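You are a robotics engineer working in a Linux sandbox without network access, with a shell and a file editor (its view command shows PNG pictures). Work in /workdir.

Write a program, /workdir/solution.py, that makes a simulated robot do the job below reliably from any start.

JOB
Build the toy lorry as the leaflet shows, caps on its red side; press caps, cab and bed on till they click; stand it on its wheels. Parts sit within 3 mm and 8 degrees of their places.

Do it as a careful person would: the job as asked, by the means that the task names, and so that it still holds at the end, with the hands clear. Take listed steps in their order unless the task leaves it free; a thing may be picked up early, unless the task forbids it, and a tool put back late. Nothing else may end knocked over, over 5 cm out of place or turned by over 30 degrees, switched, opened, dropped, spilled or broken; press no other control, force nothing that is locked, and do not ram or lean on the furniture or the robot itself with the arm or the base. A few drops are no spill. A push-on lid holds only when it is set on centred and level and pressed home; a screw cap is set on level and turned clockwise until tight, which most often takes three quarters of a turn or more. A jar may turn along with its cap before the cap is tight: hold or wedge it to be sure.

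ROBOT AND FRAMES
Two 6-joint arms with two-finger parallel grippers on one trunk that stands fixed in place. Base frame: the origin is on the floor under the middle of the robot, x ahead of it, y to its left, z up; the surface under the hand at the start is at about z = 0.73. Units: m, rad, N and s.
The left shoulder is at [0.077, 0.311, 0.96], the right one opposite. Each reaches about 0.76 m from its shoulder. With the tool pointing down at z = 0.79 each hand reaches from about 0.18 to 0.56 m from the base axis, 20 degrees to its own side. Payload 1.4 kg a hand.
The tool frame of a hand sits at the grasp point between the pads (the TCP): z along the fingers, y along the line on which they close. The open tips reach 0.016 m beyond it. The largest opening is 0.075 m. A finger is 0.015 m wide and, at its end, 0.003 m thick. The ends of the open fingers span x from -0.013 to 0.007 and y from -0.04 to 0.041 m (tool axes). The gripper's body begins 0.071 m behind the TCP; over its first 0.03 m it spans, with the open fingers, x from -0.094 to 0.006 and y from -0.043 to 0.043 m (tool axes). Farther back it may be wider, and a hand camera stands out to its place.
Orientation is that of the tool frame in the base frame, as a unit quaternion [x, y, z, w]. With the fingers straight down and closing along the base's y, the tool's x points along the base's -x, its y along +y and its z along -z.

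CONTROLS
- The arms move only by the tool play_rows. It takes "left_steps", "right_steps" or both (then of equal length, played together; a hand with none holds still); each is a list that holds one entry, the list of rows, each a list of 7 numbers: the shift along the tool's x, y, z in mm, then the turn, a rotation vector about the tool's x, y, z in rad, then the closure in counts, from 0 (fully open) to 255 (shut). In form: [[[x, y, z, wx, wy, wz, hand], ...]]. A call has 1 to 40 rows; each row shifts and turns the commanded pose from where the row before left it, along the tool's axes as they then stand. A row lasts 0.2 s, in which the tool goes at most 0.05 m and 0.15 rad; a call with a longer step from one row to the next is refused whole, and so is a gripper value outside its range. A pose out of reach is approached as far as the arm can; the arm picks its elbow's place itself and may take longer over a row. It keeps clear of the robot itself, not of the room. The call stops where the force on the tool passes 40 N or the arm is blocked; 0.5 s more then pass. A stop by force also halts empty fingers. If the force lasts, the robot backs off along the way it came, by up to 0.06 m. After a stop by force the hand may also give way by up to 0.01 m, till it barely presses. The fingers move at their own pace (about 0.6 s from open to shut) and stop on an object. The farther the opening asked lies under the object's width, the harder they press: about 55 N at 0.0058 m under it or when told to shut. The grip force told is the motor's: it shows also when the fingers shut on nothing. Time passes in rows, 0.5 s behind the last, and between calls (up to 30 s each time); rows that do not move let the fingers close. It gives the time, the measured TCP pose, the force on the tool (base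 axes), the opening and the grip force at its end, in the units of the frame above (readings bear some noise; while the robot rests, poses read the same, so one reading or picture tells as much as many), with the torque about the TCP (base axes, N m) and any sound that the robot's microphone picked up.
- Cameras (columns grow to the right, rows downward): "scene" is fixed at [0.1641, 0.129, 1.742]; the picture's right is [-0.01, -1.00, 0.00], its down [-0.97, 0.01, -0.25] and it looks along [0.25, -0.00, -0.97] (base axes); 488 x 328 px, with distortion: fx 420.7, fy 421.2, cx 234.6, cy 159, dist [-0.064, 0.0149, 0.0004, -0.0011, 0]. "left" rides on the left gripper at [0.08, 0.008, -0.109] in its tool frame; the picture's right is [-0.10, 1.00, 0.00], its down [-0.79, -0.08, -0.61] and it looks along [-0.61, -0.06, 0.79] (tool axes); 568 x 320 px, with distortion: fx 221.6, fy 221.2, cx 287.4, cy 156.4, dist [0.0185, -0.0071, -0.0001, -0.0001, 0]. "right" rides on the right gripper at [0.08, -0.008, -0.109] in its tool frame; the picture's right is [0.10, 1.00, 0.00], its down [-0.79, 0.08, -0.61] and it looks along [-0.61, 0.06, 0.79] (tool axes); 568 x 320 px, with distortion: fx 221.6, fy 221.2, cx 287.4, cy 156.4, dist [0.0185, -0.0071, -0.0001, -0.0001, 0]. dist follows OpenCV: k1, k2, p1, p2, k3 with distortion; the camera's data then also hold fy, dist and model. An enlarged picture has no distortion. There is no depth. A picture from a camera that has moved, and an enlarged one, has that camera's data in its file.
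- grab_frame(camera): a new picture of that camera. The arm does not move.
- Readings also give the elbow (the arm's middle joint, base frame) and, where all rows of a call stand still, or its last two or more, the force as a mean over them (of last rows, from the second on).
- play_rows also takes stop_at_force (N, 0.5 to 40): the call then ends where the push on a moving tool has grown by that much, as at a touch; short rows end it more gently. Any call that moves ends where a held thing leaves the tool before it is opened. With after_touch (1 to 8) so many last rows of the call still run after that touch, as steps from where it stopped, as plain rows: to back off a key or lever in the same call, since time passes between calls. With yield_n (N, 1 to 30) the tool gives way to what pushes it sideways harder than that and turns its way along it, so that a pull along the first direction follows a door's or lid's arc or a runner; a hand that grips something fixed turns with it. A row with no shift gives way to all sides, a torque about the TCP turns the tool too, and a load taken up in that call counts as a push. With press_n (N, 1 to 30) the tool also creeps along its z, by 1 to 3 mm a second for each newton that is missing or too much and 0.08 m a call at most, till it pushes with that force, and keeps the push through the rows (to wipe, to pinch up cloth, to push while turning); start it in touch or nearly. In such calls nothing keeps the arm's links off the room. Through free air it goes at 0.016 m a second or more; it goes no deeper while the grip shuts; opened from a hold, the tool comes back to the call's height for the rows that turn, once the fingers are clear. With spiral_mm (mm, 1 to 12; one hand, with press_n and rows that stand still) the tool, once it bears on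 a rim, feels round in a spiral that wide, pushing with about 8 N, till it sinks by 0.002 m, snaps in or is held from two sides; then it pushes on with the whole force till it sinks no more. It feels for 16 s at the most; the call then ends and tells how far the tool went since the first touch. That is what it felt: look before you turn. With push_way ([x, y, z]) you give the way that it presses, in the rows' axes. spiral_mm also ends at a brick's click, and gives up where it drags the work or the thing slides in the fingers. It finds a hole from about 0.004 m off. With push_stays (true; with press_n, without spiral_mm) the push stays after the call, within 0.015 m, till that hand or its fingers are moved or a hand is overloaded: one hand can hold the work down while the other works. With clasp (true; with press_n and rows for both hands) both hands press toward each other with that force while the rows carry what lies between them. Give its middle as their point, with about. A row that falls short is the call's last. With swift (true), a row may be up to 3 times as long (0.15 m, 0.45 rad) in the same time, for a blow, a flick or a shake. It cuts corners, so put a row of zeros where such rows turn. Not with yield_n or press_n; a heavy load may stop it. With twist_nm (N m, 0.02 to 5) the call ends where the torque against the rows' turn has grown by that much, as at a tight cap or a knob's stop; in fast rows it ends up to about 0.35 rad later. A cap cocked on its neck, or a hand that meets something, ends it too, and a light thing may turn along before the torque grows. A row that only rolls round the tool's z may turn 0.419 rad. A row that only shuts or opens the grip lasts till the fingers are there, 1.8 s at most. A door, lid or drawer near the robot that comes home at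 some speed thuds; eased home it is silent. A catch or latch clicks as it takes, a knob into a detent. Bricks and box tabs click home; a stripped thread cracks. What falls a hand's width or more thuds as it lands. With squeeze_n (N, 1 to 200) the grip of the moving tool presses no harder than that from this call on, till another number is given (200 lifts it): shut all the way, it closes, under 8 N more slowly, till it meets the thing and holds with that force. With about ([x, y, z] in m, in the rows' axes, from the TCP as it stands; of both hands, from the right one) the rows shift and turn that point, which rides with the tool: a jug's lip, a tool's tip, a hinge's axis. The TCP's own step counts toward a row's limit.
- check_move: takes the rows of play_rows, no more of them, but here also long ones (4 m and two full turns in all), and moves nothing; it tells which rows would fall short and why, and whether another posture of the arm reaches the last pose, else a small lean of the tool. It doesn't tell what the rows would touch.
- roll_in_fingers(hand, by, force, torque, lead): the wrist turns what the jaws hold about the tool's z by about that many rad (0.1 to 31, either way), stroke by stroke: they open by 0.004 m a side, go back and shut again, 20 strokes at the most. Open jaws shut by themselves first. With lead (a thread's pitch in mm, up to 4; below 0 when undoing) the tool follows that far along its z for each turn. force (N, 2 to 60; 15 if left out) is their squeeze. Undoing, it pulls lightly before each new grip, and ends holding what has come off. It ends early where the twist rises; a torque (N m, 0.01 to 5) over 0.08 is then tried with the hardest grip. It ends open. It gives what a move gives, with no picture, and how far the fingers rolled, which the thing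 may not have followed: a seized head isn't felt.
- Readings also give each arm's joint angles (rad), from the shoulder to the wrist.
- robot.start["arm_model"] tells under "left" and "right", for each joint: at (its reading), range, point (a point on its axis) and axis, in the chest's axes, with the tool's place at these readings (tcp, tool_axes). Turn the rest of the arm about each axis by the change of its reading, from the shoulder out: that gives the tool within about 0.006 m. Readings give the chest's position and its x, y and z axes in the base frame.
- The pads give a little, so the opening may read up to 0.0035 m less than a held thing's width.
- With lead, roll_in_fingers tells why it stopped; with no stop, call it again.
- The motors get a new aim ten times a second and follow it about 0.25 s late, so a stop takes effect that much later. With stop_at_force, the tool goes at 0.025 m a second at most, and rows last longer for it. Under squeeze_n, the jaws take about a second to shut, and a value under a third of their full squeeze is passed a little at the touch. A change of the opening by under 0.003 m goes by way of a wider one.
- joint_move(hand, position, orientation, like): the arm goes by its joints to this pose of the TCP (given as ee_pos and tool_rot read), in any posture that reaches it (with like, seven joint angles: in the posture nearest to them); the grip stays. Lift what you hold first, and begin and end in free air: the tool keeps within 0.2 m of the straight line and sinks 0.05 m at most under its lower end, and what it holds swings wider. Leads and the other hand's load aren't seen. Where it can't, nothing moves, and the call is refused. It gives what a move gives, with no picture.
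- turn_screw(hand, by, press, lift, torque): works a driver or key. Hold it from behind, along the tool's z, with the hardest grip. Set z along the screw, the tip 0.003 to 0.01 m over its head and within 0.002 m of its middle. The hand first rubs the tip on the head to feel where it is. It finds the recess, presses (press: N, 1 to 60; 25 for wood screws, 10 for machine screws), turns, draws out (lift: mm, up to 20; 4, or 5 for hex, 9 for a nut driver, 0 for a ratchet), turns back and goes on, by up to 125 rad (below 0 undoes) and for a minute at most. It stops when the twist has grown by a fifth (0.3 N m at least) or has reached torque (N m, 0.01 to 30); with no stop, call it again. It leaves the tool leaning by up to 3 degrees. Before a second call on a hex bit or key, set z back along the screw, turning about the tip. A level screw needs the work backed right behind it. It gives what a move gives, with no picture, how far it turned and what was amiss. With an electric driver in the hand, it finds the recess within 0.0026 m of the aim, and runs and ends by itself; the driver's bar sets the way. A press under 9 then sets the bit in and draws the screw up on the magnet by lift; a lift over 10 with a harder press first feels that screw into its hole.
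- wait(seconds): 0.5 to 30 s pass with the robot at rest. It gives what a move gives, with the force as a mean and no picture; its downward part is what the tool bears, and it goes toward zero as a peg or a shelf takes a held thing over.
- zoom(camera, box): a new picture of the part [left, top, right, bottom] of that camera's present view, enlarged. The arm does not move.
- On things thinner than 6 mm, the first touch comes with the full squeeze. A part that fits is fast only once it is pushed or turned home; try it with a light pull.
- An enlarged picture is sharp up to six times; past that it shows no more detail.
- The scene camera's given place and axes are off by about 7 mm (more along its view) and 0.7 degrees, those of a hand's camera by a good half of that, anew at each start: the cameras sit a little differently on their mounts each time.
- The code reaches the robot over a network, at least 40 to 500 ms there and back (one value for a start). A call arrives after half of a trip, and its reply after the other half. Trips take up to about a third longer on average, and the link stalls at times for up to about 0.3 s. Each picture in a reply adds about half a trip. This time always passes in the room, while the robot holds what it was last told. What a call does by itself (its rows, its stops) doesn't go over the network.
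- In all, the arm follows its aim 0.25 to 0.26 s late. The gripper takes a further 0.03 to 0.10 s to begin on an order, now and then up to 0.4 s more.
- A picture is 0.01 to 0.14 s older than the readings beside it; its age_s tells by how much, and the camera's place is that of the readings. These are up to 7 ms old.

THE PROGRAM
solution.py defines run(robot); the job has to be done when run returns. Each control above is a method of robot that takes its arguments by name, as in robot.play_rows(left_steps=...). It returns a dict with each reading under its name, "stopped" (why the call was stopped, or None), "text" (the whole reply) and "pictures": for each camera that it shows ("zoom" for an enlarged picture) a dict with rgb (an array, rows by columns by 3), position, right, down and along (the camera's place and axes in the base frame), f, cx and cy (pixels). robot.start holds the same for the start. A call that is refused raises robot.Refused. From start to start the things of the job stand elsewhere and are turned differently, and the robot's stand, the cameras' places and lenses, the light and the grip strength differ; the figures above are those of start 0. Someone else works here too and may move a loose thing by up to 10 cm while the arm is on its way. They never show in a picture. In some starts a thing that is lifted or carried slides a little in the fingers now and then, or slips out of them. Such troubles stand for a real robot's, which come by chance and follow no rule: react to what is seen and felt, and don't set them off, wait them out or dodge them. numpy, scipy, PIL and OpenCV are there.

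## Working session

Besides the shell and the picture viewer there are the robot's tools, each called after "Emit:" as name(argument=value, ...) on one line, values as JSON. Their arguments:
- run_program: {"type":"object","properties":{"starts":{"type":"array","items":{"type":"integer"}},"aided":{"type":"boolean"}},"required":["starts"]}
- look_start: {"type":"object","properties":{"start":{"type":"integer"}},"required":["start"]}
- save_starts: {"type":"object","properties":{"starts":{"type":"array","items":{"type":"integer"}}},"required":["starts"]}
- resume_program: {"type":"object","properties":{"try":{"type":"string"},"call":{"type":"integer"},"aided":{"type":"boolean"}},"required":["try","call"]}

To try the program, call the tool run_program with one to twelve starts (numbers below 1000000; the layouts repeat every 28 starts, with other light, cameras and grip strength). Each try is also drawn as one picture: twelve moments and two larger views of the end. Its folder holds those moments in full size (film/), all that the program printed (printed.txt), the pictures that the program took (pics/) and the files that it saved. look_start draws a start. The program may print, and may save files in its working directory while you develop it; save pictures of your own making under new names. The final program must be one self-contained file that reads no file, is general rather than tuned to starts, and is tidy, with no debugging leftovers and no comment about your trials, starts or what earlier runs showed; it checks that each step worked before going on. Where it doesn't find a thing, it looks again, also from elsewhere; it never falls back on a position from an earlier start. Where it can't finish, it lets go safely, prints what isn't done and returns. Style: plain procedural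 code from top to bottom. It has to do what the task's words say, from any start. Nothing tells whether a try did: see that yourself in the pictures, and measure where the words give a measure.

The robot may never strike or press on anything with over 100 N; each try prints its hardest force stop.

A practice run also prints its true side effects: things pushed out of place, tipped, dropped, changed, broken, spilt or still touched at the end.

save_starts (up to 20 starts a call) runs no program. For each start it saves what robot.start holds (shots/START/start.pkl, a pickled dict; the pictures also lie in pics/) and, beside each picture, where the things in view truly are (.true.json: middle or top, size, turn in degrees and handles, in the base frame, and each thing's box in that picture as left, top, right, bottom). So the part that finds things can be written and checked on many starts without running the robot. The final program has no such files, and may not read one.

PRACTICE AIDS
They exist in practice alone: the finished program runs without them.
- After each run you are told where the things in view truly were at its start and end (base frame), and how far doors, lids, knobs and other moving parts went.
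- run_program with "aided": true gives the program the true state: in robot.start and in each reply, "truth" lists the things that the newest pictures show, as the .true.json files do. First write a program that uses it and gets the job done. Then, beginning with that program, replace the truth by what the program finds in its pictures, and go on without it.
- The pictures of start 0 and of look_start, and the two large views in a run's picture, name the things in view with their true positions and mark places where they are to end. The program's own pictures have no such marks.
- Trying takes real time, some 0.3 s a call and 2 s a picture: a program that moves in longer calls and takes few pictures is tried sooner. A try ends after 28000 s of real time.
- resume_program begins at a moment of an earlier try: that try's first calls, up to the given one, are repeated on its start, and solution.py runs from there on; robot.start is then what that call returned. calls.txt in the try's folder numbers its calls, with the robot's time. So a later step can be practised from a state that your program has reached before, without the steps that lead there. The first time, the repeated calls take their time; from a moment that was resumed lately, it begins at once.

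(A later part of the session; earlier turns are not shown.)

```bash
cd /workdir && cat src/40_vision.py src/60_looking.py
```

```text
# ---------------------------------------------------------------- measuring in pictures

CUES = {"dark": ("dark", "grey"), "steel": ("dark", "light")}


def tone_of(tone, rgb):
    """A number that is higher on a shape of that tone than around it."""
    r, g, b = rgb[..., 0], rgb[..., 1], rgb[..., 2]
    if tone in ("dark", "light"):
        return (-0.5 if tone == "dark" else 0.5) * np.log((r + g + b) / 3 + 12)
    if tone == "grey":
        return -abs(tone_of("wood", rgb))
    more, less = {"yellow": (g, b), "wood": (r, b), "red": (r, g), "blue": (b, r)}[tone]
    return (more - less) / (more + less + 20)


def pixels(view, points):
    return points[..., :2] / points[..., 2:] * view.f + view.centre


def rays(view, uv):
    uv = np.asarray(uv, float)
    return np.concatenate([(uv - view.centre) / view.f, np.ones(uv.shape[:-1] + (1,))], -1)


def on_level(view, uv, z):
    """Where the sight lines through these pixels meet the level z, in the base frame."""
    C = camera_pose(view.arm)
    along = rays(view, uv) @ C[:3, :3].T
    return C[:3, 3] + along * (z - C[2, 3]) / np.minimum(along[..., 2:], -1e-3)


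def in_view(view, uv, margin):
    return np.all((uv > margin) & (uv < np.array(view.rgb.shape[1::-1]) - 1 - margin), axis=-1)


def colours(view, uv):
    grid = uv.reshape(len(uv), -1, 2).astype(np.float32)
    return cv2.remap(view.rgb, grid, None, cv2.INTER_LINEAR, borderMode=cv2.BORDER_REPLICATE).reshape(*uv.shape[:-1], 3)


def solids_in_view(w, view, but):
    """The planes, in the camera's frame, of all that may hide the thing `but`."""
    to_camera = inverse(camera_pose(view.arm))
    bodies = [(where(t), t.shapes, 0.3 * MM) for t in w.things if t is not but]
    if but.kind != "fingertips":
        bodies.append((where(view.arm), gripper_shapes(view.opening), 0.6 * MM))
    return [s.planes @ inverse(to_camera @ T) - [0, 0, 0, margin]
            for T, shapes, margin in bodies for s in shapes if s.planes is not None]


def crossed(points, planes, reach=0.993):
    """Which sight lines pass through the convex solid before reach times the way to the points."""
    slope = points @ planes[:, :3].T
    meet = -planes[:, 3] / np.where(abs(slope) < 1e-12, 1e-12, slope)
    enter = np.where(slope < 0, meet, 0).max(1, initial=0)
    return enter < np.where(slope >= 0, meet, reach).min(1, initial=reach)


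def shape_outline(view, s, M):
    """Points on the outline of one shape at the pose M in the camera's frame, and outward normals in the picture."""
    corners = apply(M, s.points)
    if corners[:, 2].min() < 0.01:
        return None
    if s.facing is not None and M[:3, :3] @ s.facing @ corners.mean(0) > -0.15 * norm(corners.mean(0)):
        return None
    uv = pixels(view, corners)
    order = cv2.convexHull(uv.astype(np.float32), returnPoints=False).ravel()
    ahead = np.roll(order, -1)
    side = uv[ahead] - uv[order]
    ends = np.cumsum(norm(side))
    if s.facing is not None and ends[-1] < 30:
        return None
    count = int(np.clip(ends[-1] / 4, 12, 240))
    along = (np.arange(count) + 0.5) * ends[-1] / count
    k = np.searchsorted(ends, along)
    share = (1 - (ends[k] - along) / norm(side[k]))[:, None]
    near, far = corners[order[k]], corners[ahead[k]]
    share = share * near[:, 2:] / (share * near[:, 2:] + (1 - share) * far[:, 2:])
    points = near + share * (far - near)
    normals = side[k][:, ::-1] * [1, -1] / norm(side[k])[:, None]
    outward = np.c_[normals, -np.sum(normals * points[:, :2], 1) / points[:, 2]]
    return points + s.rounding * outward / norm(outward)[:, None], normals


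def outline(view, thing, M, solids):
    """The visible outline: points, normals and which shape each belongs to; and the share that is visible."""
    found, total = [], 0
    own = [(s, s.planes @ inverse(M)) for s in thing.shapes if s.planes is not None]
    for number, s in enumerate(thing.shapes):
        drawn = s.tone and shape_outline(view, s, M)
        if not drawn:
            continue
        points, normals = drawn
        beside = [rays(view, pixels(view, points) + k * normals) * points[:, 2:] for k in (-2, 2)]
        keep = np.ones(len(points), bool)
        for other, planes in own:
            if other is not s and s.facing is None:
                keep &= ~crossed(beside[1], planes, 9)
        total += keep.sum()
        keep &= in_view(view, pixels(view, points), 4)
        for planes in solids:
            keep &= ~crossed(beside[1], planes) & ~crossed(beside[0], planes, 0.97)
        found.append((points[keep], normals[keep], np.full(keep.sum(), number)))
    if not found:
        return np.zeros((0, 3)), np.zeros((0, 2)), np.zeros(0, int), 0.0
    points, normals, numbers = (np.concatenate(part) for part in zip(*found))
    return points, normals, numbers, len(points) / max(total, 1)


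def edge_profiles(view, thing, points, normals, numbers, reach):
    """Across each outline point, from -reach to reach pixels: how like its edge it looks, and the colour slope."""
    across = np.arange(-reach - 2, reach + 3)[:, None, None] * normals[:, None, None]
    along = np.array([-1.5, 0, 1.5])[:, None] * (normals[:, ::-1] * [1, -1])[:, None, None]
    rgb = colours(view, pixels(view, points)[:, None, None] + across + along).mean(2)
    score = np.zeros((len(points), 2 * reach + 1))
    for number in np.unique(numbers):
        tone, own = thing.shapes[number].tone, numbers == number
        level = np.array([tone_of(cue, rgb[own]) for cue in CUES.get(tone, [tone])])
        score[own] = (level[..., :-4] + 2 * level[..., 1:-3] - 2 * level[..., 3:-1] - level[..., 4:]).max(0) / 3
    slope = norm(rgb[:, 3:-1] - rgb[:, 1:-3])
    return np.maximum(score, 0) / (abs(score) + 0.08), slope


def best_shift(score, normals, reach):
    """The shift in the picture that lays the most outline points on edges."""
    steps = np.arange(-reach, reach + 1)
    shifts = np.stack(np.meshgrid(steps, steps), -1).reshape(-1, 2)
    shifts = shifts[norm(shifts) <= reach]
    places = np.rint(shifts @ normals.T).astype(int) + reach
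    total = score[np.arange(len(normals)), places].mean(1) * (1 - 0.15 * (norm(shifts) / reach)**2)
    return shifts[total.argmax()]


def nearest_edges(score, slope, expected, width):
    """For each outline point the offset of its edge, to a fraction of a pixel, and the edge's strength."""
    reach = score.shape[1] // 2
    offsets, rows = np.arange(-reach, reach + 1), np.arange(len(score))
    peak = (score * np.exp(-0.5 * ((offsets - expected[:, None]) / width)**2)).argmax(1)
    strength = score[rows, peak]
    peak = np.where(abs(offsets - offsets[peak, None]) <= 1, slope * (score + 0.1), -1)[:, 1:-1].argmax(1) + 1
    before, top, after = (slope[rows, peak + k] for k in (-1, 0, 1))
    fraction = 0.5 * (before - after) / np.minimum(before + after - 2 * top, -1e-6)
    return offsets[peak] + np.clip(fraction, -1, 1), strength


def edge_equations(view, thing, M, points, normals, numbers):
    """How each edge offset changes with a step of M, and with a bias in the size of its shape."""
    along = np.c_[normals, -np.sum(normals * points[:, :2], 1) / points[:, 2]] * view.f / points[:, 2:]
    return np.hstack([along, np.cross(points - M[:3, 3], along), np.eye(len(thing.shapes))[numbers]])


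def fit(w, view, thing, start=None, reach=None):
    """Fits a thing's outline to the picture, from its estimated pose or from start. None if it is hidden."""
    C = camera_pose(view.arm)
    expected = inverse(C) @ where(thing)
    M = expected if start is None else inverse(C) @ start
    J = np.linalg.solve(to_twist(where(thing)[:3, 3], C[:3, :3]), twists(w, thing) - camera_twists(w, view.arm))
    noise = spread(0.1 + 0.25 * norm(M[:3, 3]) / MM / view.f, 0.12)**2
    doubt = J @ w.P @ J.T + np.diag(noise)
    if reach is None:
        reach = 3 + 3 * view.f * np.sqrt(np.trace(doubt[:3, :3])) / norm(M[:3, 3])
    solids = solids_in_view(w, view, thing)
    prior = np.eye(6 + len(thing.shapes)) / 0.5**2
    prior[:6, :6] = np.linalg.inv(doubt)
    for width in (None, 4, 2.5, 1.5, 1.5):
        points, normals, numbers, share = outline(view, thing, M, solids)
        if len(points) < 8:
            return None
        span = int(2 * width + 1 if width else np.clip(reach, 4, 45))
        score, slope = edge_profiles(view, thing, points, normals, numbers, span)
        guess = np.zeros(len(points)) if width else normals @ best_shift(score, normals, span)
        width = width or np.clip(span / 4, 2, 6)
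        offsets, strength = nearest_edges(score, slope, guess, width)
        A = edge_equations(view, thing, M, points, normals, numbers)
        gone = np.r_[difference(M, expected), np.zeros(len(thing.shapes))]
        for _ in range(4):
            trust = strength**2 / (1 + ((offsets - guess) / (0.5 * width))**2)**2 / 0.45**2
            step = np.linalg.solve(A.T * trust @ A + prior, A.T @ (trust * offsets) - prior @ gone)
            guess = A @ step
        linear_about, M = M, nudged(M, step[:6])
    H, pull = A.T * trust @ A, A.T @ (trust * offsets)
    blend = H[:6, 6:] @ np.linalg.inv(H[6:, 6:] + prior[6:, 6:])
    weight = H[:6, :6] - blend @ H[6:, :6]
    pull = pull[:6] - blend @ pull[6:] + weight @ difference(linear_about, expected)
    soften = np.linalg.inv(np.eye(6) + weight * noise)
    agree = (abs(offsets - guess) < 1.2) & (strength > 0.3)
    moved = difference(M, expected)
    return Record(J=J, weight=soften @ weight, pull=soften @ pull, support=agree.mean(), share=share,
                  count=len(agree), merit=2 * agree.sum() - len(agree), surprise=np.sqrt(moved @ prior[:6, :6] @ moved),
                  contrast=np.percentile(strength[numbers == numbers[0]], 25), pose=C @ M)


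def accept(w, thing, found):
    learn(w, found.J, found.weight, found.pull)
    thing.seen, thing.missed = thing.seen + 1, 0


# ---------------------------------------------------------------- finding things

PLAINEST_FIRST = ("wheel", "jig", "cab", "bed", "chassis", "axle", "cap", "spacer")


def picture_pose(shot):
    return pose(shot["position"], Rotation.from_matrix(np.c_[shot["right"], shot["down"], shot["along"]]).as_matrix())


def picture(w, arm, about=None):
    """A view from the arm's camera, enlarged on the given points."""
    size = np.array(arm.lens["rgb"].shape[1::-1], float)
    corner, span = np.zeros(2), size
    if about is not None:
        seen = apply(inverse(camera_pose(arm)), about)
        uv = seen[:, :2] / np.maximum(seen[:, 2:], 0.01) * arm.lens["f"] + (arm.lens["cx"], arm.lens["cy"])
        low, high = np.clip(uv.min(0), 0, size), np.clip(uv.max(0), 0, size)
        span = size * np.clip(max((high - low + 24) / size), 0.2, 1)
        corner = np.clip((low + high - span) / 2, 0, size - span)
    box = np.r_[corner, np.minimum(corner + span, size)].round(1).tolist()
    reply = w.robot.zoom(camera=arm.hand, box=box)
    listen(w, reply)
    shot = reply["pictures"]["zoom"]
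    note_joints(w, arm, joint_angles(arm.hand, picture_pose(shot) @ inverse(arm.mount)))
    return Record(arm=arm, q=arm.q, rgb=(shot["rgb"] * arm.gains).astype(np.float32), f=shot["f"],
                  centre=np.array([shot["cx"], shot["cy"]]) - 0.5, opening=arm.opening)


def balance_colours(w, arm, views):
    """Takes the camera's colour cast out of these views and all later ones: the table's middle is grey."""
    spots = np.array(list(itertools.product(np.arange(0.33, 0.58, 0.01), np.arange(-0.2, 0.2, 0.01), [TABLE_Z])))
    samples = []
    for view in views:
        note_joints(w, arm, view.q)
        uv = pixels(view, apply(inverse(camera_pose(arm)), spots))
        columns, rows = uv[in_view(view, uv, 4)].astype(int).T
        samples += list(view.rgb[rows, columns][~covered_by(view, [])[rows, columns]] + 1)
    gains = 1 / np.median(samples / np.mean(samples, 1, keepdims=True), 0)
    arm.gains = arm.gains * gains
    for view in views:
        view.rgb *= gains


def best_fit(w, view, thing, starts, reach=None):
    """The best of the fits from several starting poses, fitted once more."""
    fits = [found for found in (fit(w, view, thing, start, reach) for start in starts) if found]
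    return fit(w, view, thing, max(fits, key=lambda found: found.merit).pose, 4) if fits else None


def find_fingertips(w, view):
    """Learns from a view of the open fingers how the camera sits on the hand."""
    tips = add_thing(w, "fingertips", view.arm, np.eye(4), spread(0.3, 0.2))
    tips.shapes = [finger_slab(slices, side, view.opening, tone)
                   for side in (-1, 1) for slices, tone in ((FINGER[:3], "dark"), (FINGER[2:5], None))]
    along = camera_pose(view.arm)[:3, 2]
    found = best_fit(w, view, tips, [shifted(where(tips), depth * MM * along) for depth in range(-21, 22, 7)], 45)
    good = found is not None and found.support > 0.7
    if good:
        accept(w, tips, found)
    drop_thing(w, tips)
    return good


def colour_masks(view):
    rgb = cv2.GaussianBlur(view.rgb, (0, 0), 0.6)
    red, yellow, level = tone_of("red", rgb), tone_of("yellow", rgb), rgb.mean(2)
    around = cv2.medianBlur(np.clip(level, 0, 255).astype(np.uint8), 41)
    wood = (red > 0.045) & (yellow > 0.02) & (yellow < 0.3)
    pale = cv2.blur(yellow - red, (3, 3)) > 0.04
    return {"wheel": yellow > 0.3, "cab": red + yellow < -0.14, "bed": yellow > 0.3, "chassis": wood & pale,
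            "jig": wood & ~pale & (red < 0.22), "cap": red > 0.22, "spacer": (level < 0.62 * around) & (red < 0.12)}


def hull_in_picture(view, points):
    return cv2.convexHull(pixels(view, points).astype(np.float32))


def covered_by(view, things):
    """The pixels that these things and the hand itself take up."""
    mask = np.zeros(view.rgb.shape[:2], np.uint8)
    to_camera = inverse(camera_pose(view.arm))
    for T, shapes in [(where(view.arm), gripper_shapes(view.opening))] + [(where(t), t.shapes) for t in things]:
        for points in (apply(to_camera @ T, s.points) for s in shapes):
            if points[:, 2].min() > 0.005:
                cv2.fillConvexPoly(mask, np.rint(hull_in_picture(view, points)).astype(np.int32), 1)
    return cv2.dilate(mask, np.ones((5, 5))) > 0


def resting(kind, R):
    """The pose on the table, with its middle over the origin, of a part that is turned by R."""
    points = np.vstack([s.points for s in SHAPES[kind] if s.tone]) @ R.T
    return pose(np.r_[-(points.max(0) + points.min(0))[:2] / 2, -points[:, 2].min()], R)


def coloured_points(kind):
    """The corners of that part of a thing which shows in its colour mask."""
    return np.vstack([s.points for s in SHAPES[kind][kind == "wheel":] if s.tone])


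def guesses(view, kind, blob, rests):
    """Poses at which a part of this kind would look like the blob (a convex hull in the picture), best first."""
    to_camera, area = inverse(camera_pose(view.arm)), cv2.contourArea(blob)
    points, found = coloured_points(kind), []

    def under_middle(hull, level):
        m = cv2.moments(hull)
        return on_level(view, (m["m10"] / m["m00"], m["m01"] / m["m00"]), level) * (1, 1, 0)

    for rest in (shifted(rest, TABLE_Z * UP) for rest in rests):
        level = apply(rest, points)[:, 2].mean()
        middle = under_middle(blob, level)
        for yaw in [0] if kind in ROUND and abs(rest[2, 2]) > 0.9 else np.arange(0, 360, 10) * DEG:
            T = pose(middle, turn_z(yaw)) @ rest
            if apply(to_camera @ T, points)[:, 2].min() < 0.02:
                break
            hull = hull_in_picture(view, apply(to_camera @ T, points))
            if not 0.3 < area / cv2.contourArea(hull) < 3:
                break
            T = shifted(T, middle - under_middle(hull, level))
            hull = hull_in_picture(view, apply(to_camera @ T, points))
            shared = cv2.intersectConvexConvex(hull, blob)[0]
            found.append((shared / (area + cv2.contourArea(hull) - shared), T))
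    return [T for overlap, T in sorted(found, key=lambda guess: -guess[0]) if overlap > 0.5]


def blobs(w, view, mask, farthest):
    """Convex hulls of the patches in the mask that may be something on the open table."""
    to_camera = inverse(camera_pose(view.arm))
    screens = [s.planes @ inverse(to_camera @ where(t)) for t in w.things if t.kind in ("stand", "leaflet")
               for s in t.shapes if s.planes is not None]
    grey = abs(tone_of("wood", view.rgb)) < 0.07
    for contour in cv2.findContours(mask.astype(np.uint8), cv2.RETR_EXTERNAL, cv2.CHAIN_APPROX_SIMPLE)[0]:
        corners = contour.reshape(-1, 1, 2) + np.array([(-0.5, 0), (0.5, 0), (0, -0.5), (0, 0.5)])
        hull = cv2.convexHull(corners.reshape(-1, 2).astype(np.float32))
        x, y, wide, high = cv2.boundingRect(contour)
        place = on_level(view, [(x + wide / 2, y + high / 2)], TABLE_Z)
        if (7 < cv2.contourArea(hull) < 1.8 * mask[y:y + high, x:x + wide].sum()
                and place[0, 0] > 0.1 and norm(place[0, :2]) < farthest
                and grey[max(y - 8, 0):y + high + 8, max(x - 8, 0):x + wide + 8].mean() > 0.15
                and not any(crossed(apply(to_camera, place), planes)[0] for planes in screens)):
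            yield hull


def is_good(found, support=0.65):
    return found is not None and found.support > support and found.surprise < 5


def measure(w, view, thing):
    """Fits a known thing where it should be. True if it is there."""
    found = fit(w, view, thing)
    if found is None or (found.share < 0.3 and (thing.kind not in ("chassis", "axle") or found.count < 16)):
        return False
    if not is_good(found):
        found = fit(w, view, thing, found.pose, 5) or found
    is_held, is_small = thing.parent.kind == "arm", thing.kind in ("spacer", "cap")
    if is_held and (found.support < (0.55 if is_small else 0.85) or found.surprise > 3):
        found = after_slide(w, view, thing, found, 2 if is_small else 10)
    elif found.support > 0.8 and found.surprise > 4:
        found = after_nudge(w, view, thing, found)
    if thing.kind in ("cab", "chassis") and thing.parent is w.table and not children(w, thing):
        found = facing_right_way(w, view, thing, found)
    if not is_good(found, 0.55 if is_held else 0.65):
        return False
    accept(w, thing, found)
    return True


def after_slide(w, view, thing, found, degrees):
    """Tries whether a held thing has slid in the fingers, and gives the fit that holds."""
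    before = w.P.copy()
    loosen(w, thing, spread((4, 0.3, 4), (1, degrees, 1)))
    slid = best_fit(w, view, thing, [where(thing) @ pose(R=turn_y(a * degrees * DEG)) for a in (0, -0.8, 0.8)])
    if is_good(slid) and (found.surprise > 3 or slid.support > found.support + 0.1):
        return slid
    w.P = before
    return found


def after_nudge(w, view, thing, found):
    """Tries whether a thing that shows plainly beside its place was nudged, or the arm is off; gives the fit that holds."""
    before, rows, base = w.P.copy(), view.arm.rows[PASSING], base_of(w, thing)
    w.P[rows, rows] += (2 * PASSING_SPREAD)**2
    if base.kind != "jig" and base.parent is w.table:
        loosen(w, base, lying_spread(base.kind, base.T) / 10)
    again = fit(w, view, thing, found.pose, 4)
    if is_good(again, 0.8):
        return again
    w.P = before
    return found


def stripe_seen(view, T):
    """Above zero where the red stripe shows on a chassis at the pose T, below zero where it should but doesn't."""
    M = inverse(camera_pose(view.arm)) @ T
    points = apply(M, [(x, -CHASSIS_WIDTH / 2, AXLE_HEIGHT) for x in np.linspace(-35 * MM, 35 * MM, 15)])
    high = 12 * MM * view.f * (M[:3, 1] @ points[7]) / norm(points[7])**2
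    if high < 2.5 or points[:, 2].min() < 0.01:
        return 0
    uv = pixels(view, points)
    rgb = colours(view, uv[None])[0]
    return np.sign(tone_of("red", rgb) - 0.2)[in_view(view, uv, 2) & (tone_of("wood", rgb) > 0.12)].sum()


def facing_right_way(w, view, thing, found):
    """Weighs which end is the front, turns the thing round if it is the other one, and gives the fit that holds."""
    half_turn = pose(R=turn_z(np.pi))
    thing.T = thing.T @ half_turn
    other = fit(w, view, thing, found.pose @ half_turn, 5)
    if other and (is_good(found) or is_good(other)):
        stripe = stripe_seen(view, found.pose) - stripe_seen(view, other.pose)
        thing.direction += found.merit - other.merit if thing.kind == "cab" else stripe
    if thing.direction < 0:
        thing.direction = -thing.direction
        return other
    thing.T = thing.T @ half_turn
    return found


def share_in_view(w, view, thing):
    return outline(view, thing, inverse(camera_pose(view.arm)) @ where(thing), solids_in_view(w, view, thing))[3]


def is_gone(w, view, thing, mask):
    """Whether the thing's place is in plain view and shows hardly any of its colour."""
    if share_in_view(w, view, thing) < 0.7:
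        return False
    M = inverse(camera_pose(view.arm)) @ where(thing)
    hull = hull_in_picture(view, apply(M, coloured_points(thing.kind)))
    place = cv2.fillConvexPoly(np.zeros(mask.shape, np.uint8), np.rint(hull).astype(np.int32), 1)
    near = cv2.dilate(place, np.ones((7, 7))) > 0
    return place.sum() > 25 and mask[near].sum() < 0.2 * place.sum()


def take_in(w, view, kind, starts, unseen):
    """Fits a part to a blob: a known one that may be there, or else a new one. Gives the thing, or None."""
    on_table = inverse(where(w.table)) @ starts[0]
    thing = add_thing(w, kind, w.table, on_table, lying_spread(kind, on_table))
    found = best_fit(w, view, thing, starts, 8)
    if found is not None:
        thing.T = nudged(thing.T, difference(found.pose, where(thing)) * (lying_spread(kind, on_table) > 10 * MM))
        found = fit(w, view, thing, found.pose, 4)
    if not is_good(found, 0.72) or found.share < 0.6 or (kind == "spacer" and found.contrast < 0.55):
        drop_thing(w, thing)
        return None
    thing.shapes = []
    for known in [other for other in loose(w, kind) if other in unseen]:
        apart = norm(found.pose[:2, 3] - where(known)[:2, 3])
        again = fit(w, view, known, pose(found.pose[:3, 3], where(known)[:3, :3]), 8) if apart < 0.06 else None
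        if is_good(again):
            accept(w, known, again)
            drop_thing(w, thing)
            return known
        if apart < WIDTH[kind] and not children(w, known):
            thing.seen = known.seen
            drop_thing(w, known)
    thing.shapes = SHAPES[kind]
    found = fit(w, view, thing, found.pose, 4) or found
    accept(w, thing, found)
    return thing


def measure_all(w, view):
    """Measures the known things in a view, the held and the plainest first, and gives those that are there."""
    note_joints(w, view.arm, view.q)
    things = [thing for kind in PLAINEST_FIRST for thing in w.things if thing.kind == kind]
    return [thing for thing in sorted(things, key=lambda t: t.parent is not view.arm) if measure(w, view, thing)]


def notice(w, view, kinds=PARTS, farthest=0.92):
    """Measures the known things in a view and takes in the parts that no known thing explains."""
    seen = measure_all(w, view)
    unseen = [t for t in children(w, w.table) if t.kind in PLAINEST_FIRST and t not in seen and not children(w, t)]
    masks = colour_masks(view)
    for kind in kinds:
        present = [t for t in w.things if t.kind in PLAINEST_FIRST and t not in unseen]
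        for blob in blobs(w, view, masks[kind] & ~covered_by(view, present), farthest):
            starts = guesses(view, kind, blob, w.rests[kind])[:4]
            thing = starts and take_in(w, view, kind, starts, unseen)
            unseen = [other for other in unseen if other is not thing]
    for thing in unseen:
        if thing.kind in PARTS and thing in loose(w, thing.kind) and is_gone(w, view, thing, masks[thing.kind]):
            thing.missed += 1
            if thing.missed >= min(thing.seen, 2):
                w.last_seen[thing.kind] = where(thing)[:2, 3]
                drop_thing(w, thing)


def find_leaflet(w, views):
    """The leaflet stands behind the jig: tries its light sheet at all places there."""
    edges = [(x, 0, 0, 1) for x in range(-200, 201, 25)] + [(side * 210, y, -side, 0) for side in (-1, 1)
                                                           for y in range(20, 200, 25)]
    pairs = np.array([[(x + k * dx, y + k * dy, 0) for k in (9, -9)] for x, y, dx, dy in edges]) * MM
    behind = where(w.jig) @ pose(R=turn_z(0 if where(w.jig)[:2, 1] @ where(w.jig)[:2, 3] > 0 else np.pi))
    places = [behind @ pose((x * MM, y * MM, 0), turn_z(yaw * DEG) @ turn_x(LEAFLET_SLOPE))
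              for x in range(-240, 241, 15) for y in range(40, 280, 8) for yaw in range(-15, 16, 3)]
    points = np.array([apply(T, pairs) for T in places], np.float32)
    score = np.zeros(len(places))
    for view in views:
        note_joints(w, view.arm, view.q)
        light = np.where(covered_by(view, []), np.nan, tone_of("light", view.rgb)).astype(np.float32)
        seen = apply(inverse(camera_pose(view.arm)).astype(np.float32), points).reshape(len(places), -1, 3)
        uv = np.where(seen[..., 2:] > 0.02, pixels(view, seen), -9).astype(np.float32)
        level = cv2.remap(light, uv, None, cv2.INTER_NEAREST, borderValue=np.nan)
        score += np.nansum(np.clip(level[:, ::2] - level[:, 1::2], -0.15, 0.15), 1)
    add_thing(w, "leaflet", w.table, inverse(where(w.table)) @ places[score.argmax()], spread(0, 0))


def read_survey(w, views):
    """Finds the big parts first, which shows where the jig and the leaflet are, and then all the rest."""
    for view in views:
        notice(w, view, ("wheel", "cab", "bed", "chassis", "jig"), farthest=0.75)
    jigs = sorted(loose(w, "jig"), key=lambda thing: thing.seen)
    if not jigs:
        return False
    w.jig = jigs.pop()
    for thing in jigs:
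        drop_thing(w, thing)
    w.axles = [add_thing(w, "axle", w.jig, pose((x, 0, JIG_TOP)), spread((0.3, 0.3, 0.1), (0.2, 0.2, 0)))
               for x in (-AXLE_X, AXLE_X)]
    find_leaflet(w, views)
    for view in views:
        notice(w, view)
    return True
```

```bash
cd /workdir && cat src/50_motion.py src/55_room.py src/65_survey.py
```

```text
# ---------------------------------------------------------------- moving an arm
# The joints are soft: each trails its aim by its friction, so aims are set relative to the readings.

STIFFNESS = np.array([80, 80, 80, 10, 10, 10])
IDLE_LAG, LAG_PER_LOAD = np.array([3.3, 3.6, 5, 4, 4.5, 4.6]) * 1e-3, np.array([0, 1.2, 1, 5.5, 4, 0]) * 1e-3


def reading_pose(reply, hand):
    return pose(reply[hand + "_ee_pos"], Rotation.from_quat(reply[hand + "_tool_rot"]).as_matrix())


def listen(w, reply):
    w.heard += "".join(line for line in reply["text"].splitlines() if line.startswith("heard"))


def lose(w, thing, reason):
    """Forgets a thing that has to be looked for again, and gives up the attempt."""
    w.last_seen[thing.kind] = where(thing)[:2, 3]
    if thing in w.things:
        drop_thing(w, thing)
    raise Setback(f"the {thing.kind} {reason}")


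def take_readings(w, reply):
    for hand, arm in w.arms.items():
        note_joints(w, arm, joint_angles(hand, reading_pose(reply, hand)))
        arm.opening, arm.force = reply[hand + "_width"], np.array(reply[hand + "_contact_force"])
        arm.joints = list(reply[hand + "_joint angles"])
    listen(w, reply)


def play(w, arm, aims):
    """Plays one row for each of these joint aims. A stop, or the loss of what the hand holds, is a setback."""
    aims = np.clip(aims, JOINT_LOW, JOINT_HIGH)
    for first in range(0, len(aims), 40):
        poses = [tool_pose(arm.hand, q) for q in [arm.aim, *aims[first:first + 40]]]
        steps = [inverse(a) @ b for a, b in zip(poses, poses[1:])]
        rows = [[*(step[:3, 3] / MM).tolist(), *rotation_vector(step[:3, :3]).tolist(), arm.closure] for step in steps]
        reply = w.robot.play_rows(**{arm.hand + "_steps": [rows]})
        take_readings(w, reply)
        arm.aim = aims[first:first + 40][-1]
        if reply["stopped"]:
            arm.aim, arm.way, arm.adrift = arm.q, np.zeros(6), True
        for thing in children(w, arm):
            if arm.opening < 0.8 * arm.width - 2 * MM or "left the tool" in (reply["stopped"] or ""):
                lose(w, thing, "has slipped out of the fingers")
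        if reply["stopped"]:
            raise Setback(reply["stopped"])


def reset_aim(w, arm):
    """After a stop the aim is known only roughly. In free air, this sets it anew."""
    T, q = tool_pose(arm.hand, arm.q), arm.q
    take_readings(w, w.robot.joint_move(hand=arm.hand, position=T[:3, 3].tolist(), like=arm.joints,
                                        orientation=Rotation.from_matrix(T[:3, :3]).as_quat().tolist()))
    arm.aim, arm.way, arm.adrift = q, np.zeros(6), False


def between(hand, a, b, stride):
    """Joint angles from after a up to b, so spaced that the tool goes at most stride from one to the next."""
    poses = [tool_pose(hand, q) for q in np.linspace(a, b, 7)]
    fastest = np.max([[norm(d[:3]), norm(d[3:])] for d in map(difference, poses[1:], poses)], 0)
    return list(np.linspace(a, b, 2 + int(6 * max(fastest / (stride, 0.13))))[1:])


def friction_lag(arm, q):
    return IDLE_LAG + LAG_PER_LOAD * abs(gravity_load(arm.hand, q))


def follow(w, arm, places):
    """Leads the joint readings through these places."""
    aims, last = [arm.aim], arm.q
    lead = (arm.aim - arm.q) / friction_lag(arm, arm.q)
    for place in places:
        way = np.where(abs(place - last) > 1e-3, np.sign(place - last), arm.way)
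        kept = np.exp(-abs(place - last) / 0.3)
        lead = np.where(way == arm.way, kept * lead + (1 - kept) * way, 1.1 * way + 0.25 * lead)
        aims += between(arm.hand, aims[-1], place + lead * friction_lag(arm, place), 40 * MM)
        arm.way, last = way, place
    play(w, arm, aims[1:])


def glide(w, arm, *goals):
    """Moves the tool along straight lines through these true poses."""
    poses = []
    for start, goal in zip((where(arm),) + goals, goals):
        step = difference(goal, start)
        count = 1 + int(max(norm(step[:3]) / (10 * MM), norm(step[3:]) / 0.1))
        poses += [nudged(start, step * share) for share in np.linspace(0, 1, count + 1)[1:]]
    follow(w, arm, [reading_for(arm, joints_toward(arm, T)) for T in poses])


def push_down(w, arm, force):
    """Sets the joint aims so far beyond where the joints are that the pinch point pushes down with this force."""
    heights = [apply(tool_pose(arm.hand, true_joints(arm) + step), PINCH)[2] for step in np.r_[np.eye(6), np.zeros((1, 6))] * 1e-5]
    levers = (heights[:6] - heights[6]) / 1e-5
    aim = arm.q - force * levers / STIFFNESS
    arm.way = np.zeros(6)
    play(w, arm, between(arm.hand, arm.aim, aim, 10 * MM) + [aim])


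def set_opening(w, arm, opening):
    closure = int(np.clip(round(255 * (1 - opening / FULL_OPENING)), 0, 255))
    if closure != arm.closure:
        arm.closure = closure
        play(w, arm, [arm.aim] * 2)


# ---------------------------------------------------------------- keeping clear of things
# The arm and its load are spheres (x, y, z, radius); all else is boxes with rounded upright edges.

PARKED = np.array([0.6, 0.0, 1.6, 1.3, 0.0, 0.0])
ROOM_TO_TRAVEL, ROOM_TO_WORK, ROOM_TO_TOUCH = 22 * MM, 12 * MM, 2.5 * MM


@functools.lru_cache(None)
def hand_spheres(opening_mm):
    depths, backs, thicknesses = np.array(FINGER[::-1]).T
    spheres = []
    for z in (14.6, 10, 5, 0, -6, -12, -19, -27, -36, -46, -58):
        back, r = np.interp(z, depths, backs), np.interp(z, depths, thicknesses) / 2
        spheres += [(x, side * (opening_mm / 2 + r), z, r) for side in (-1, 1)
                    for x in np.linspace(7 - r, back + r, 3 if z > 0 else 6)]
    spheres += [(x, y, -84, 15) for x in np.linspace(-82, -6, 6) for y in np.linspace(-32, 32, 5)]
    spheres += [(-44, 0, z, 38) for z in (-115, -140)] + [(89, y, -121, 15) for y in (-8, 8)]
    spheres += [(x, 0, -140 + 0.2 * x, 16) for x in (0, 20, 40, 60)]
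    return np.array(spheres) * MM


def load_spheres(w, thing, T):
    """Points on a thing, and on all that sits on it, were it at the pose T."""
    spheres = []
    for member in family(w, thing):
        for s in member.shapes:
            grid = itertools.product(*[np.linspace(-h, h, 2 + int(h / (10 * MM))) for h in s.half])
            points = s.points[::1 + len(s.points) // 24] if s.is_round else s.middle + np.array(list(grid))
            spheres += list(apply(T @ inverse(where(thing)) @ where(member), points))
    return np.pad(spheres, ((0, 0), (0, 1)))


def tool_spheres(w, arm):
    loads = [load_spheres(w, thing, thing.T) for thing in children(w, arm)]
    return np.vstack([hand_spheres(round(arm.opening / MM))] + loads)


def arm_spheres(hand, q, on_tool):
    shoulder, elbow, end, wrist, tool = arm_chain(hand, q)
    links = np.r_[np.linspace(elbow, end, 6), [wrist[:3, 3], (shoulder + elbow) / 2]]
    return np.r_[np.c_[links, np.array([48] + [37] * 5 + [48, 48]) * MM], np.c_[apply(tool, on_tool[:, :3]), on_tool[:, 3]]]


def obstacles(w, arm, room, near=(), without=()):
    """All that the arm can hit and the room to leave around it; the things in `near` need hardly any."""
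    skipped = [member for thing in children(w, arm) + list(without) for member in family(w, thing)]
    touched = [member for thing in near if thing is not w.table for member in family(w, thing)]
    boxes = [(pose((0, 0, TABLE_Z - 1)), (2, 2, 1), 0, ROOM_TO_TOUCH if near else room)]
    for thing in w.things:
        needed = ROOM_TO_TOUCH if thing in touched else room + (15 * MM if thing.kind == "leaflet" else 0)
        boxes += [(where(thing) @ pose(s.middle), s.half, s.half[0] * s.is_round, needed)
                  for s in thing.shapes if s.is_solid and thing not in skipped]
    for other in w.arms.values():
        if other is not arm and not near:
            bulk = np.array([(-44, 0, -80, 85), (0, 0, -10, 45), (80, 0, -121, 35)]) * MM
            boxes += [(pose(s[:3]), s[[3, 3, 3]], s[3], room) for s in arm_spheres(other.hand, true_joints(other), bulk)]
    poses, halves, corners, rooms = (np.array(column, float) for column in zip(*boxes))
    return Record(poses=poses, halves=halves[:, None], corners=corners[:, None], rooms=rooms)


def freedom(scene, spheres):
    """For each obstacle, the gap to the nearest sphere as a share of the room it should have."""
    out = abs((spheres[:, :3] - scene.poses[:, None, :3, 3]) @ scene.poses[:, :3, :3]) - scene.halves
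    x, y, z = out[..., 0] + scene.corners, out[..., 1] + scene.corners, out[..., 2]
    side = np.hypot(np.maximum(x, 0), np.maximum(y, 0)) + np.minimum(np.maximum(x, y), 0) - scene.corners
    gaps = np.hypot(np.maximum(side, 0), np.maximum(z, 0)) + np.minimum(np.maximum(side, z), 0)
    return (gaps - spheres[:, 3]).min(1) / scene.rooms


def ways_out(arm, q):
    """Lists of joint angles that lead from q up into free air."""
    T = tool_pose(arm.hand, q)
    inward = -turn_z(q[0])[:, 0]
    steps = [0.05 * UP, 0.1 * UP, 0.06 * UP + 0.05 * inward, -0.06 * T[:3, 2], 0.12 * UP + 0.1 * inward]
    raised = [np.clip(joints_toward(arm, shifted(T, step)), JOINT_LOW + 0.04, JOINT_HIGH - 0.04) for step in steps]
    tucked = np.r_[q[0], PARKED[1:3], np.clip(q[1:4].sum() - PARKED[1:3].sum(), -1.3, 1.3), q[4:]]
    return [[]] + [[r] for r in raised] + [[r, tucked] for r in raised[:4]]


def travel(w, arm, goal):
    """Takes the arm through free air to these true joint angles, by the shortest route that leaves room."""
    scene, on_tool, start = obstacles(w, arm, ROOM_TO_TRAVEL), tool_spheres(w, arm), true_joints(arm)
    ends = [(arm_spheres(arm.hand, q, on_tool[:1])[-1, :3], freedom(scene, arm_spheres(arm.hand, q, on_tool)))
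            for q in (start, goal)]

    @functools.lru_cache(None)
    def lack(a, b):
        worst = 0
        for q in between(arm.hand, np.array(a), np.array(b), 20 * MM):
            spheres = arm_spheres(arm.hand, q, on_tool)
            wanted = np.min([free - 0.1 + norm(spheres[8, :3] - place) / 0.2 for place, free in ends], 0)
            worst = max(worst, (np.minimum(wanted, 1) - freedom(scene, spheres)).max())
            if worst > 0.7:
                return np.inf
        return worst

    routes = [[start] + out + back[::-1] + [goal] for out in ways_out(arm, start) for back in ways_out(arm, goal)]
    _, route = cheapest([(norm(np.diff(route, axis=0)).sum(), route) for route in routes],
                        lambda route: 20 * max(lack(tuple(a), tuple(b)) for a, b in zip(route, route[1:])))
    if route is None:
        raise Setback(f"the {arm.hand} arm finds no free way")
    follow(w, arm, [reading_for(arm, q) for q in route[1:]])
    if arm.adrift:
        reset_aim(w, arm)


def cheapest(options, further):
    """The lowest total cost and its item, among (cost, item) pairs whose further cost takes time to work out."""
    best = (np.inf, None)
    for cost, item in sorted(options, key=lambda option: option[0]):
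        if cost >= best[0]:
            break
        cost += further(item)
        if cost < best[0]:
            best = (cost, item)
    return best


def park(w, arm):
    goal = PARKED * [OUTWARD[arm.hand], 1, 1, 1, 1, 1]
    if norm(true_joints(arm) - goal) > 0.2:
        travel(w, arm, goal)


# ---------------------------------------------------------------- looking round

NEAR_LOOK, FAR_LOOK = (0.1, 1.8, 1.42), (0.55, 1.15, 1.42)
FIRST_LOOKS = [(12, NEAR_LOOK, 0), (-22, NEAR_LOOK, 0)] + [(swing, FAR_LOOK, 0) for swing in (-55, -28, -2, 24)]
FURTHER_LOOKS = [(swing, FAR_LOOK, roll) for swing in (-42, -15, 12) for roll in (-80, 80)] + [
    (swing, NEAR_LOOK, roll) for swing in (-45, 0, 40) for roll in (-70, 70)]


def look_posture(arm, look):
    swing, reach, roll = look
    return np.r_[swing * DEG * OUTWARD[arm.hand], reach, 0, roll * DEG]


def call_on(w, arm):
    """Parks the other arm, so that this one has the table to itself."""
    for other in w.arms.values():
        if other is not arm:
            park(w, other)
    w.busy = arm


def look_from(w, arm, look):
    call_on(w, arm)
    set_opening(w, arm, 0)
    travel(w, arm, look_posture(arm, look))


def looks_toward(w, spot):
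    """All looks of both arms, those first that have this spot of the table near the middle of the picture."""
    def off_middle(option):
        arm, look = option
        seen = apply(inverse(tool_pose(arm.hand, look_posture(arm, look)) @ arm.mount), (*spot, TABLE_Z))
        return norm(seen[:2] + (0, 0.15 * seen[2])) + 0.3 * abs(seen[2] - 0.25) + 0.05 * (arm is not w.busy)

    return sorted(itertools.product(w.arms.values(), FIRST_LOOKS + FURTHER_LOOKS), key=off_middle)


def look_for(w, thing):
    """Whether the thing shows where it should be, seen from where the hand is or else from elsewhere."""
    for option in [None] + looks_toward(w, where(thing)[:2, 3])[:3]:
        if option:
            look_from(w, *option)
        if thing in measure_all(w, picture(w, w.busy, corners_of(thing, where(thing)))):
            return True
    return False


def is_sure(thing):
    """One glimpse may be of a shadow; of the cab and the chassis it also has to be sure which end is the front."""
    return thing.seen > 2 and (thing.kind not in ("cab", "chassis") or thing.direction > 12)


def look_round(w, arm, about=None):
    """Takes in what is in view, and looks closely at parts that have hardly been seen so far."""
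    view = picture(w, arm, about)
    notice(w, view)
    for thing in [thing for kind in PARTS for thing in loose(w, kind) if thing.seen < 3]:
        if share_in_view(w, view, thing) > 0.5:
            thing.seen += 1
            if not measure(w, picture(w, arm, corners_of(thing, where(thing))), thing):
                drop_thing(w, thing)


def search(w, kind, count):
    """Looks over the table until so many parts of the kind are sure: first where one was seen, and round the jig."""
    for thing in loose(w, kind):
        if not is_sure(thing):
            w.last_seen[kind] = where(thing)[:2, 3]
    square = np.array([(x, y, 0) for x in (-0.1, 0.1) for y in (-0.1, 0.1)])
    for arm, look in looks_toward(w, w.last_seen.setdefault(kind, where(w.jig)[:2, 3])):
        for spot in (None, w.last_seen[kind], where(w.jig)[:2, 3]):
            if sum(map(is_sure, loose(w, kind))) >= count:
                return
            if spot is None:
                look_from(w, arm, look)
            look_round(w, arm, None if spot is None else square + (*spot, TABLE_Z))


def find(w, kind):
    search(w, kind, 1)
    if not loose(w, kind):
        raise Setback(f"no {kind} is to be seen")
    return [thing for thing in loose(w, kind) if is_sure(thing)] or loose(w, kind)


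def learn_camera(w, arm):
    """Finds the camera's seat from a look at the open fingers."""
    tips = np.array([(7, y, z) for y in (-55, 55) for z in (24, -30)]) * MM
    set_opening(w, arm, FULL_OPENING)
    for look in FIRST_LOOKS:
        travel(w, arm, look_posture(arm, look))
        if find_fingertips(w, picture(w, arm, apply(where(arm), tips))):
            return
    raise Setback(f"the {arm.hand} camera does not show the fingers")


def survey(w):
    """Looks over the whole table with both hands and finds the jig and the parts."""
    views = []
    for thing in children(w, w.table):
        drop_thing(w, thing)
    for arm in w.arms.values():
        call_on(w, arm)
        learn_camera(w, arm)
    for looks in (FIRST_LOOKS, FURTHER_LOOKS):
        for arm in sorted(w.arms.values(), key=lambda arm: arm is not w.busy):
            for look in looks:
                look_from(w, arm, look)
                views.append(picture(w, arm))
            balance_colours(w, arm, [view for view in views if view.arm is arm])
        if read_survey(w, views):
            kit = [thing for thing in children(w, w.table) if thing.seen > 2]
            w.bench = ConvexHull(np.vstack([corners_of(thing, where(thing)) for thing in kit])[:, :2]).equations
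            if not all(axle.seen or look_for(w, axle) for axle in w.axles):
                raise Setback("the jig shows without its axles")
            for kind, count in PARTS.items():
                search(w, kind, count)
            return
    raise Setback("the jig is not to be seen")
```

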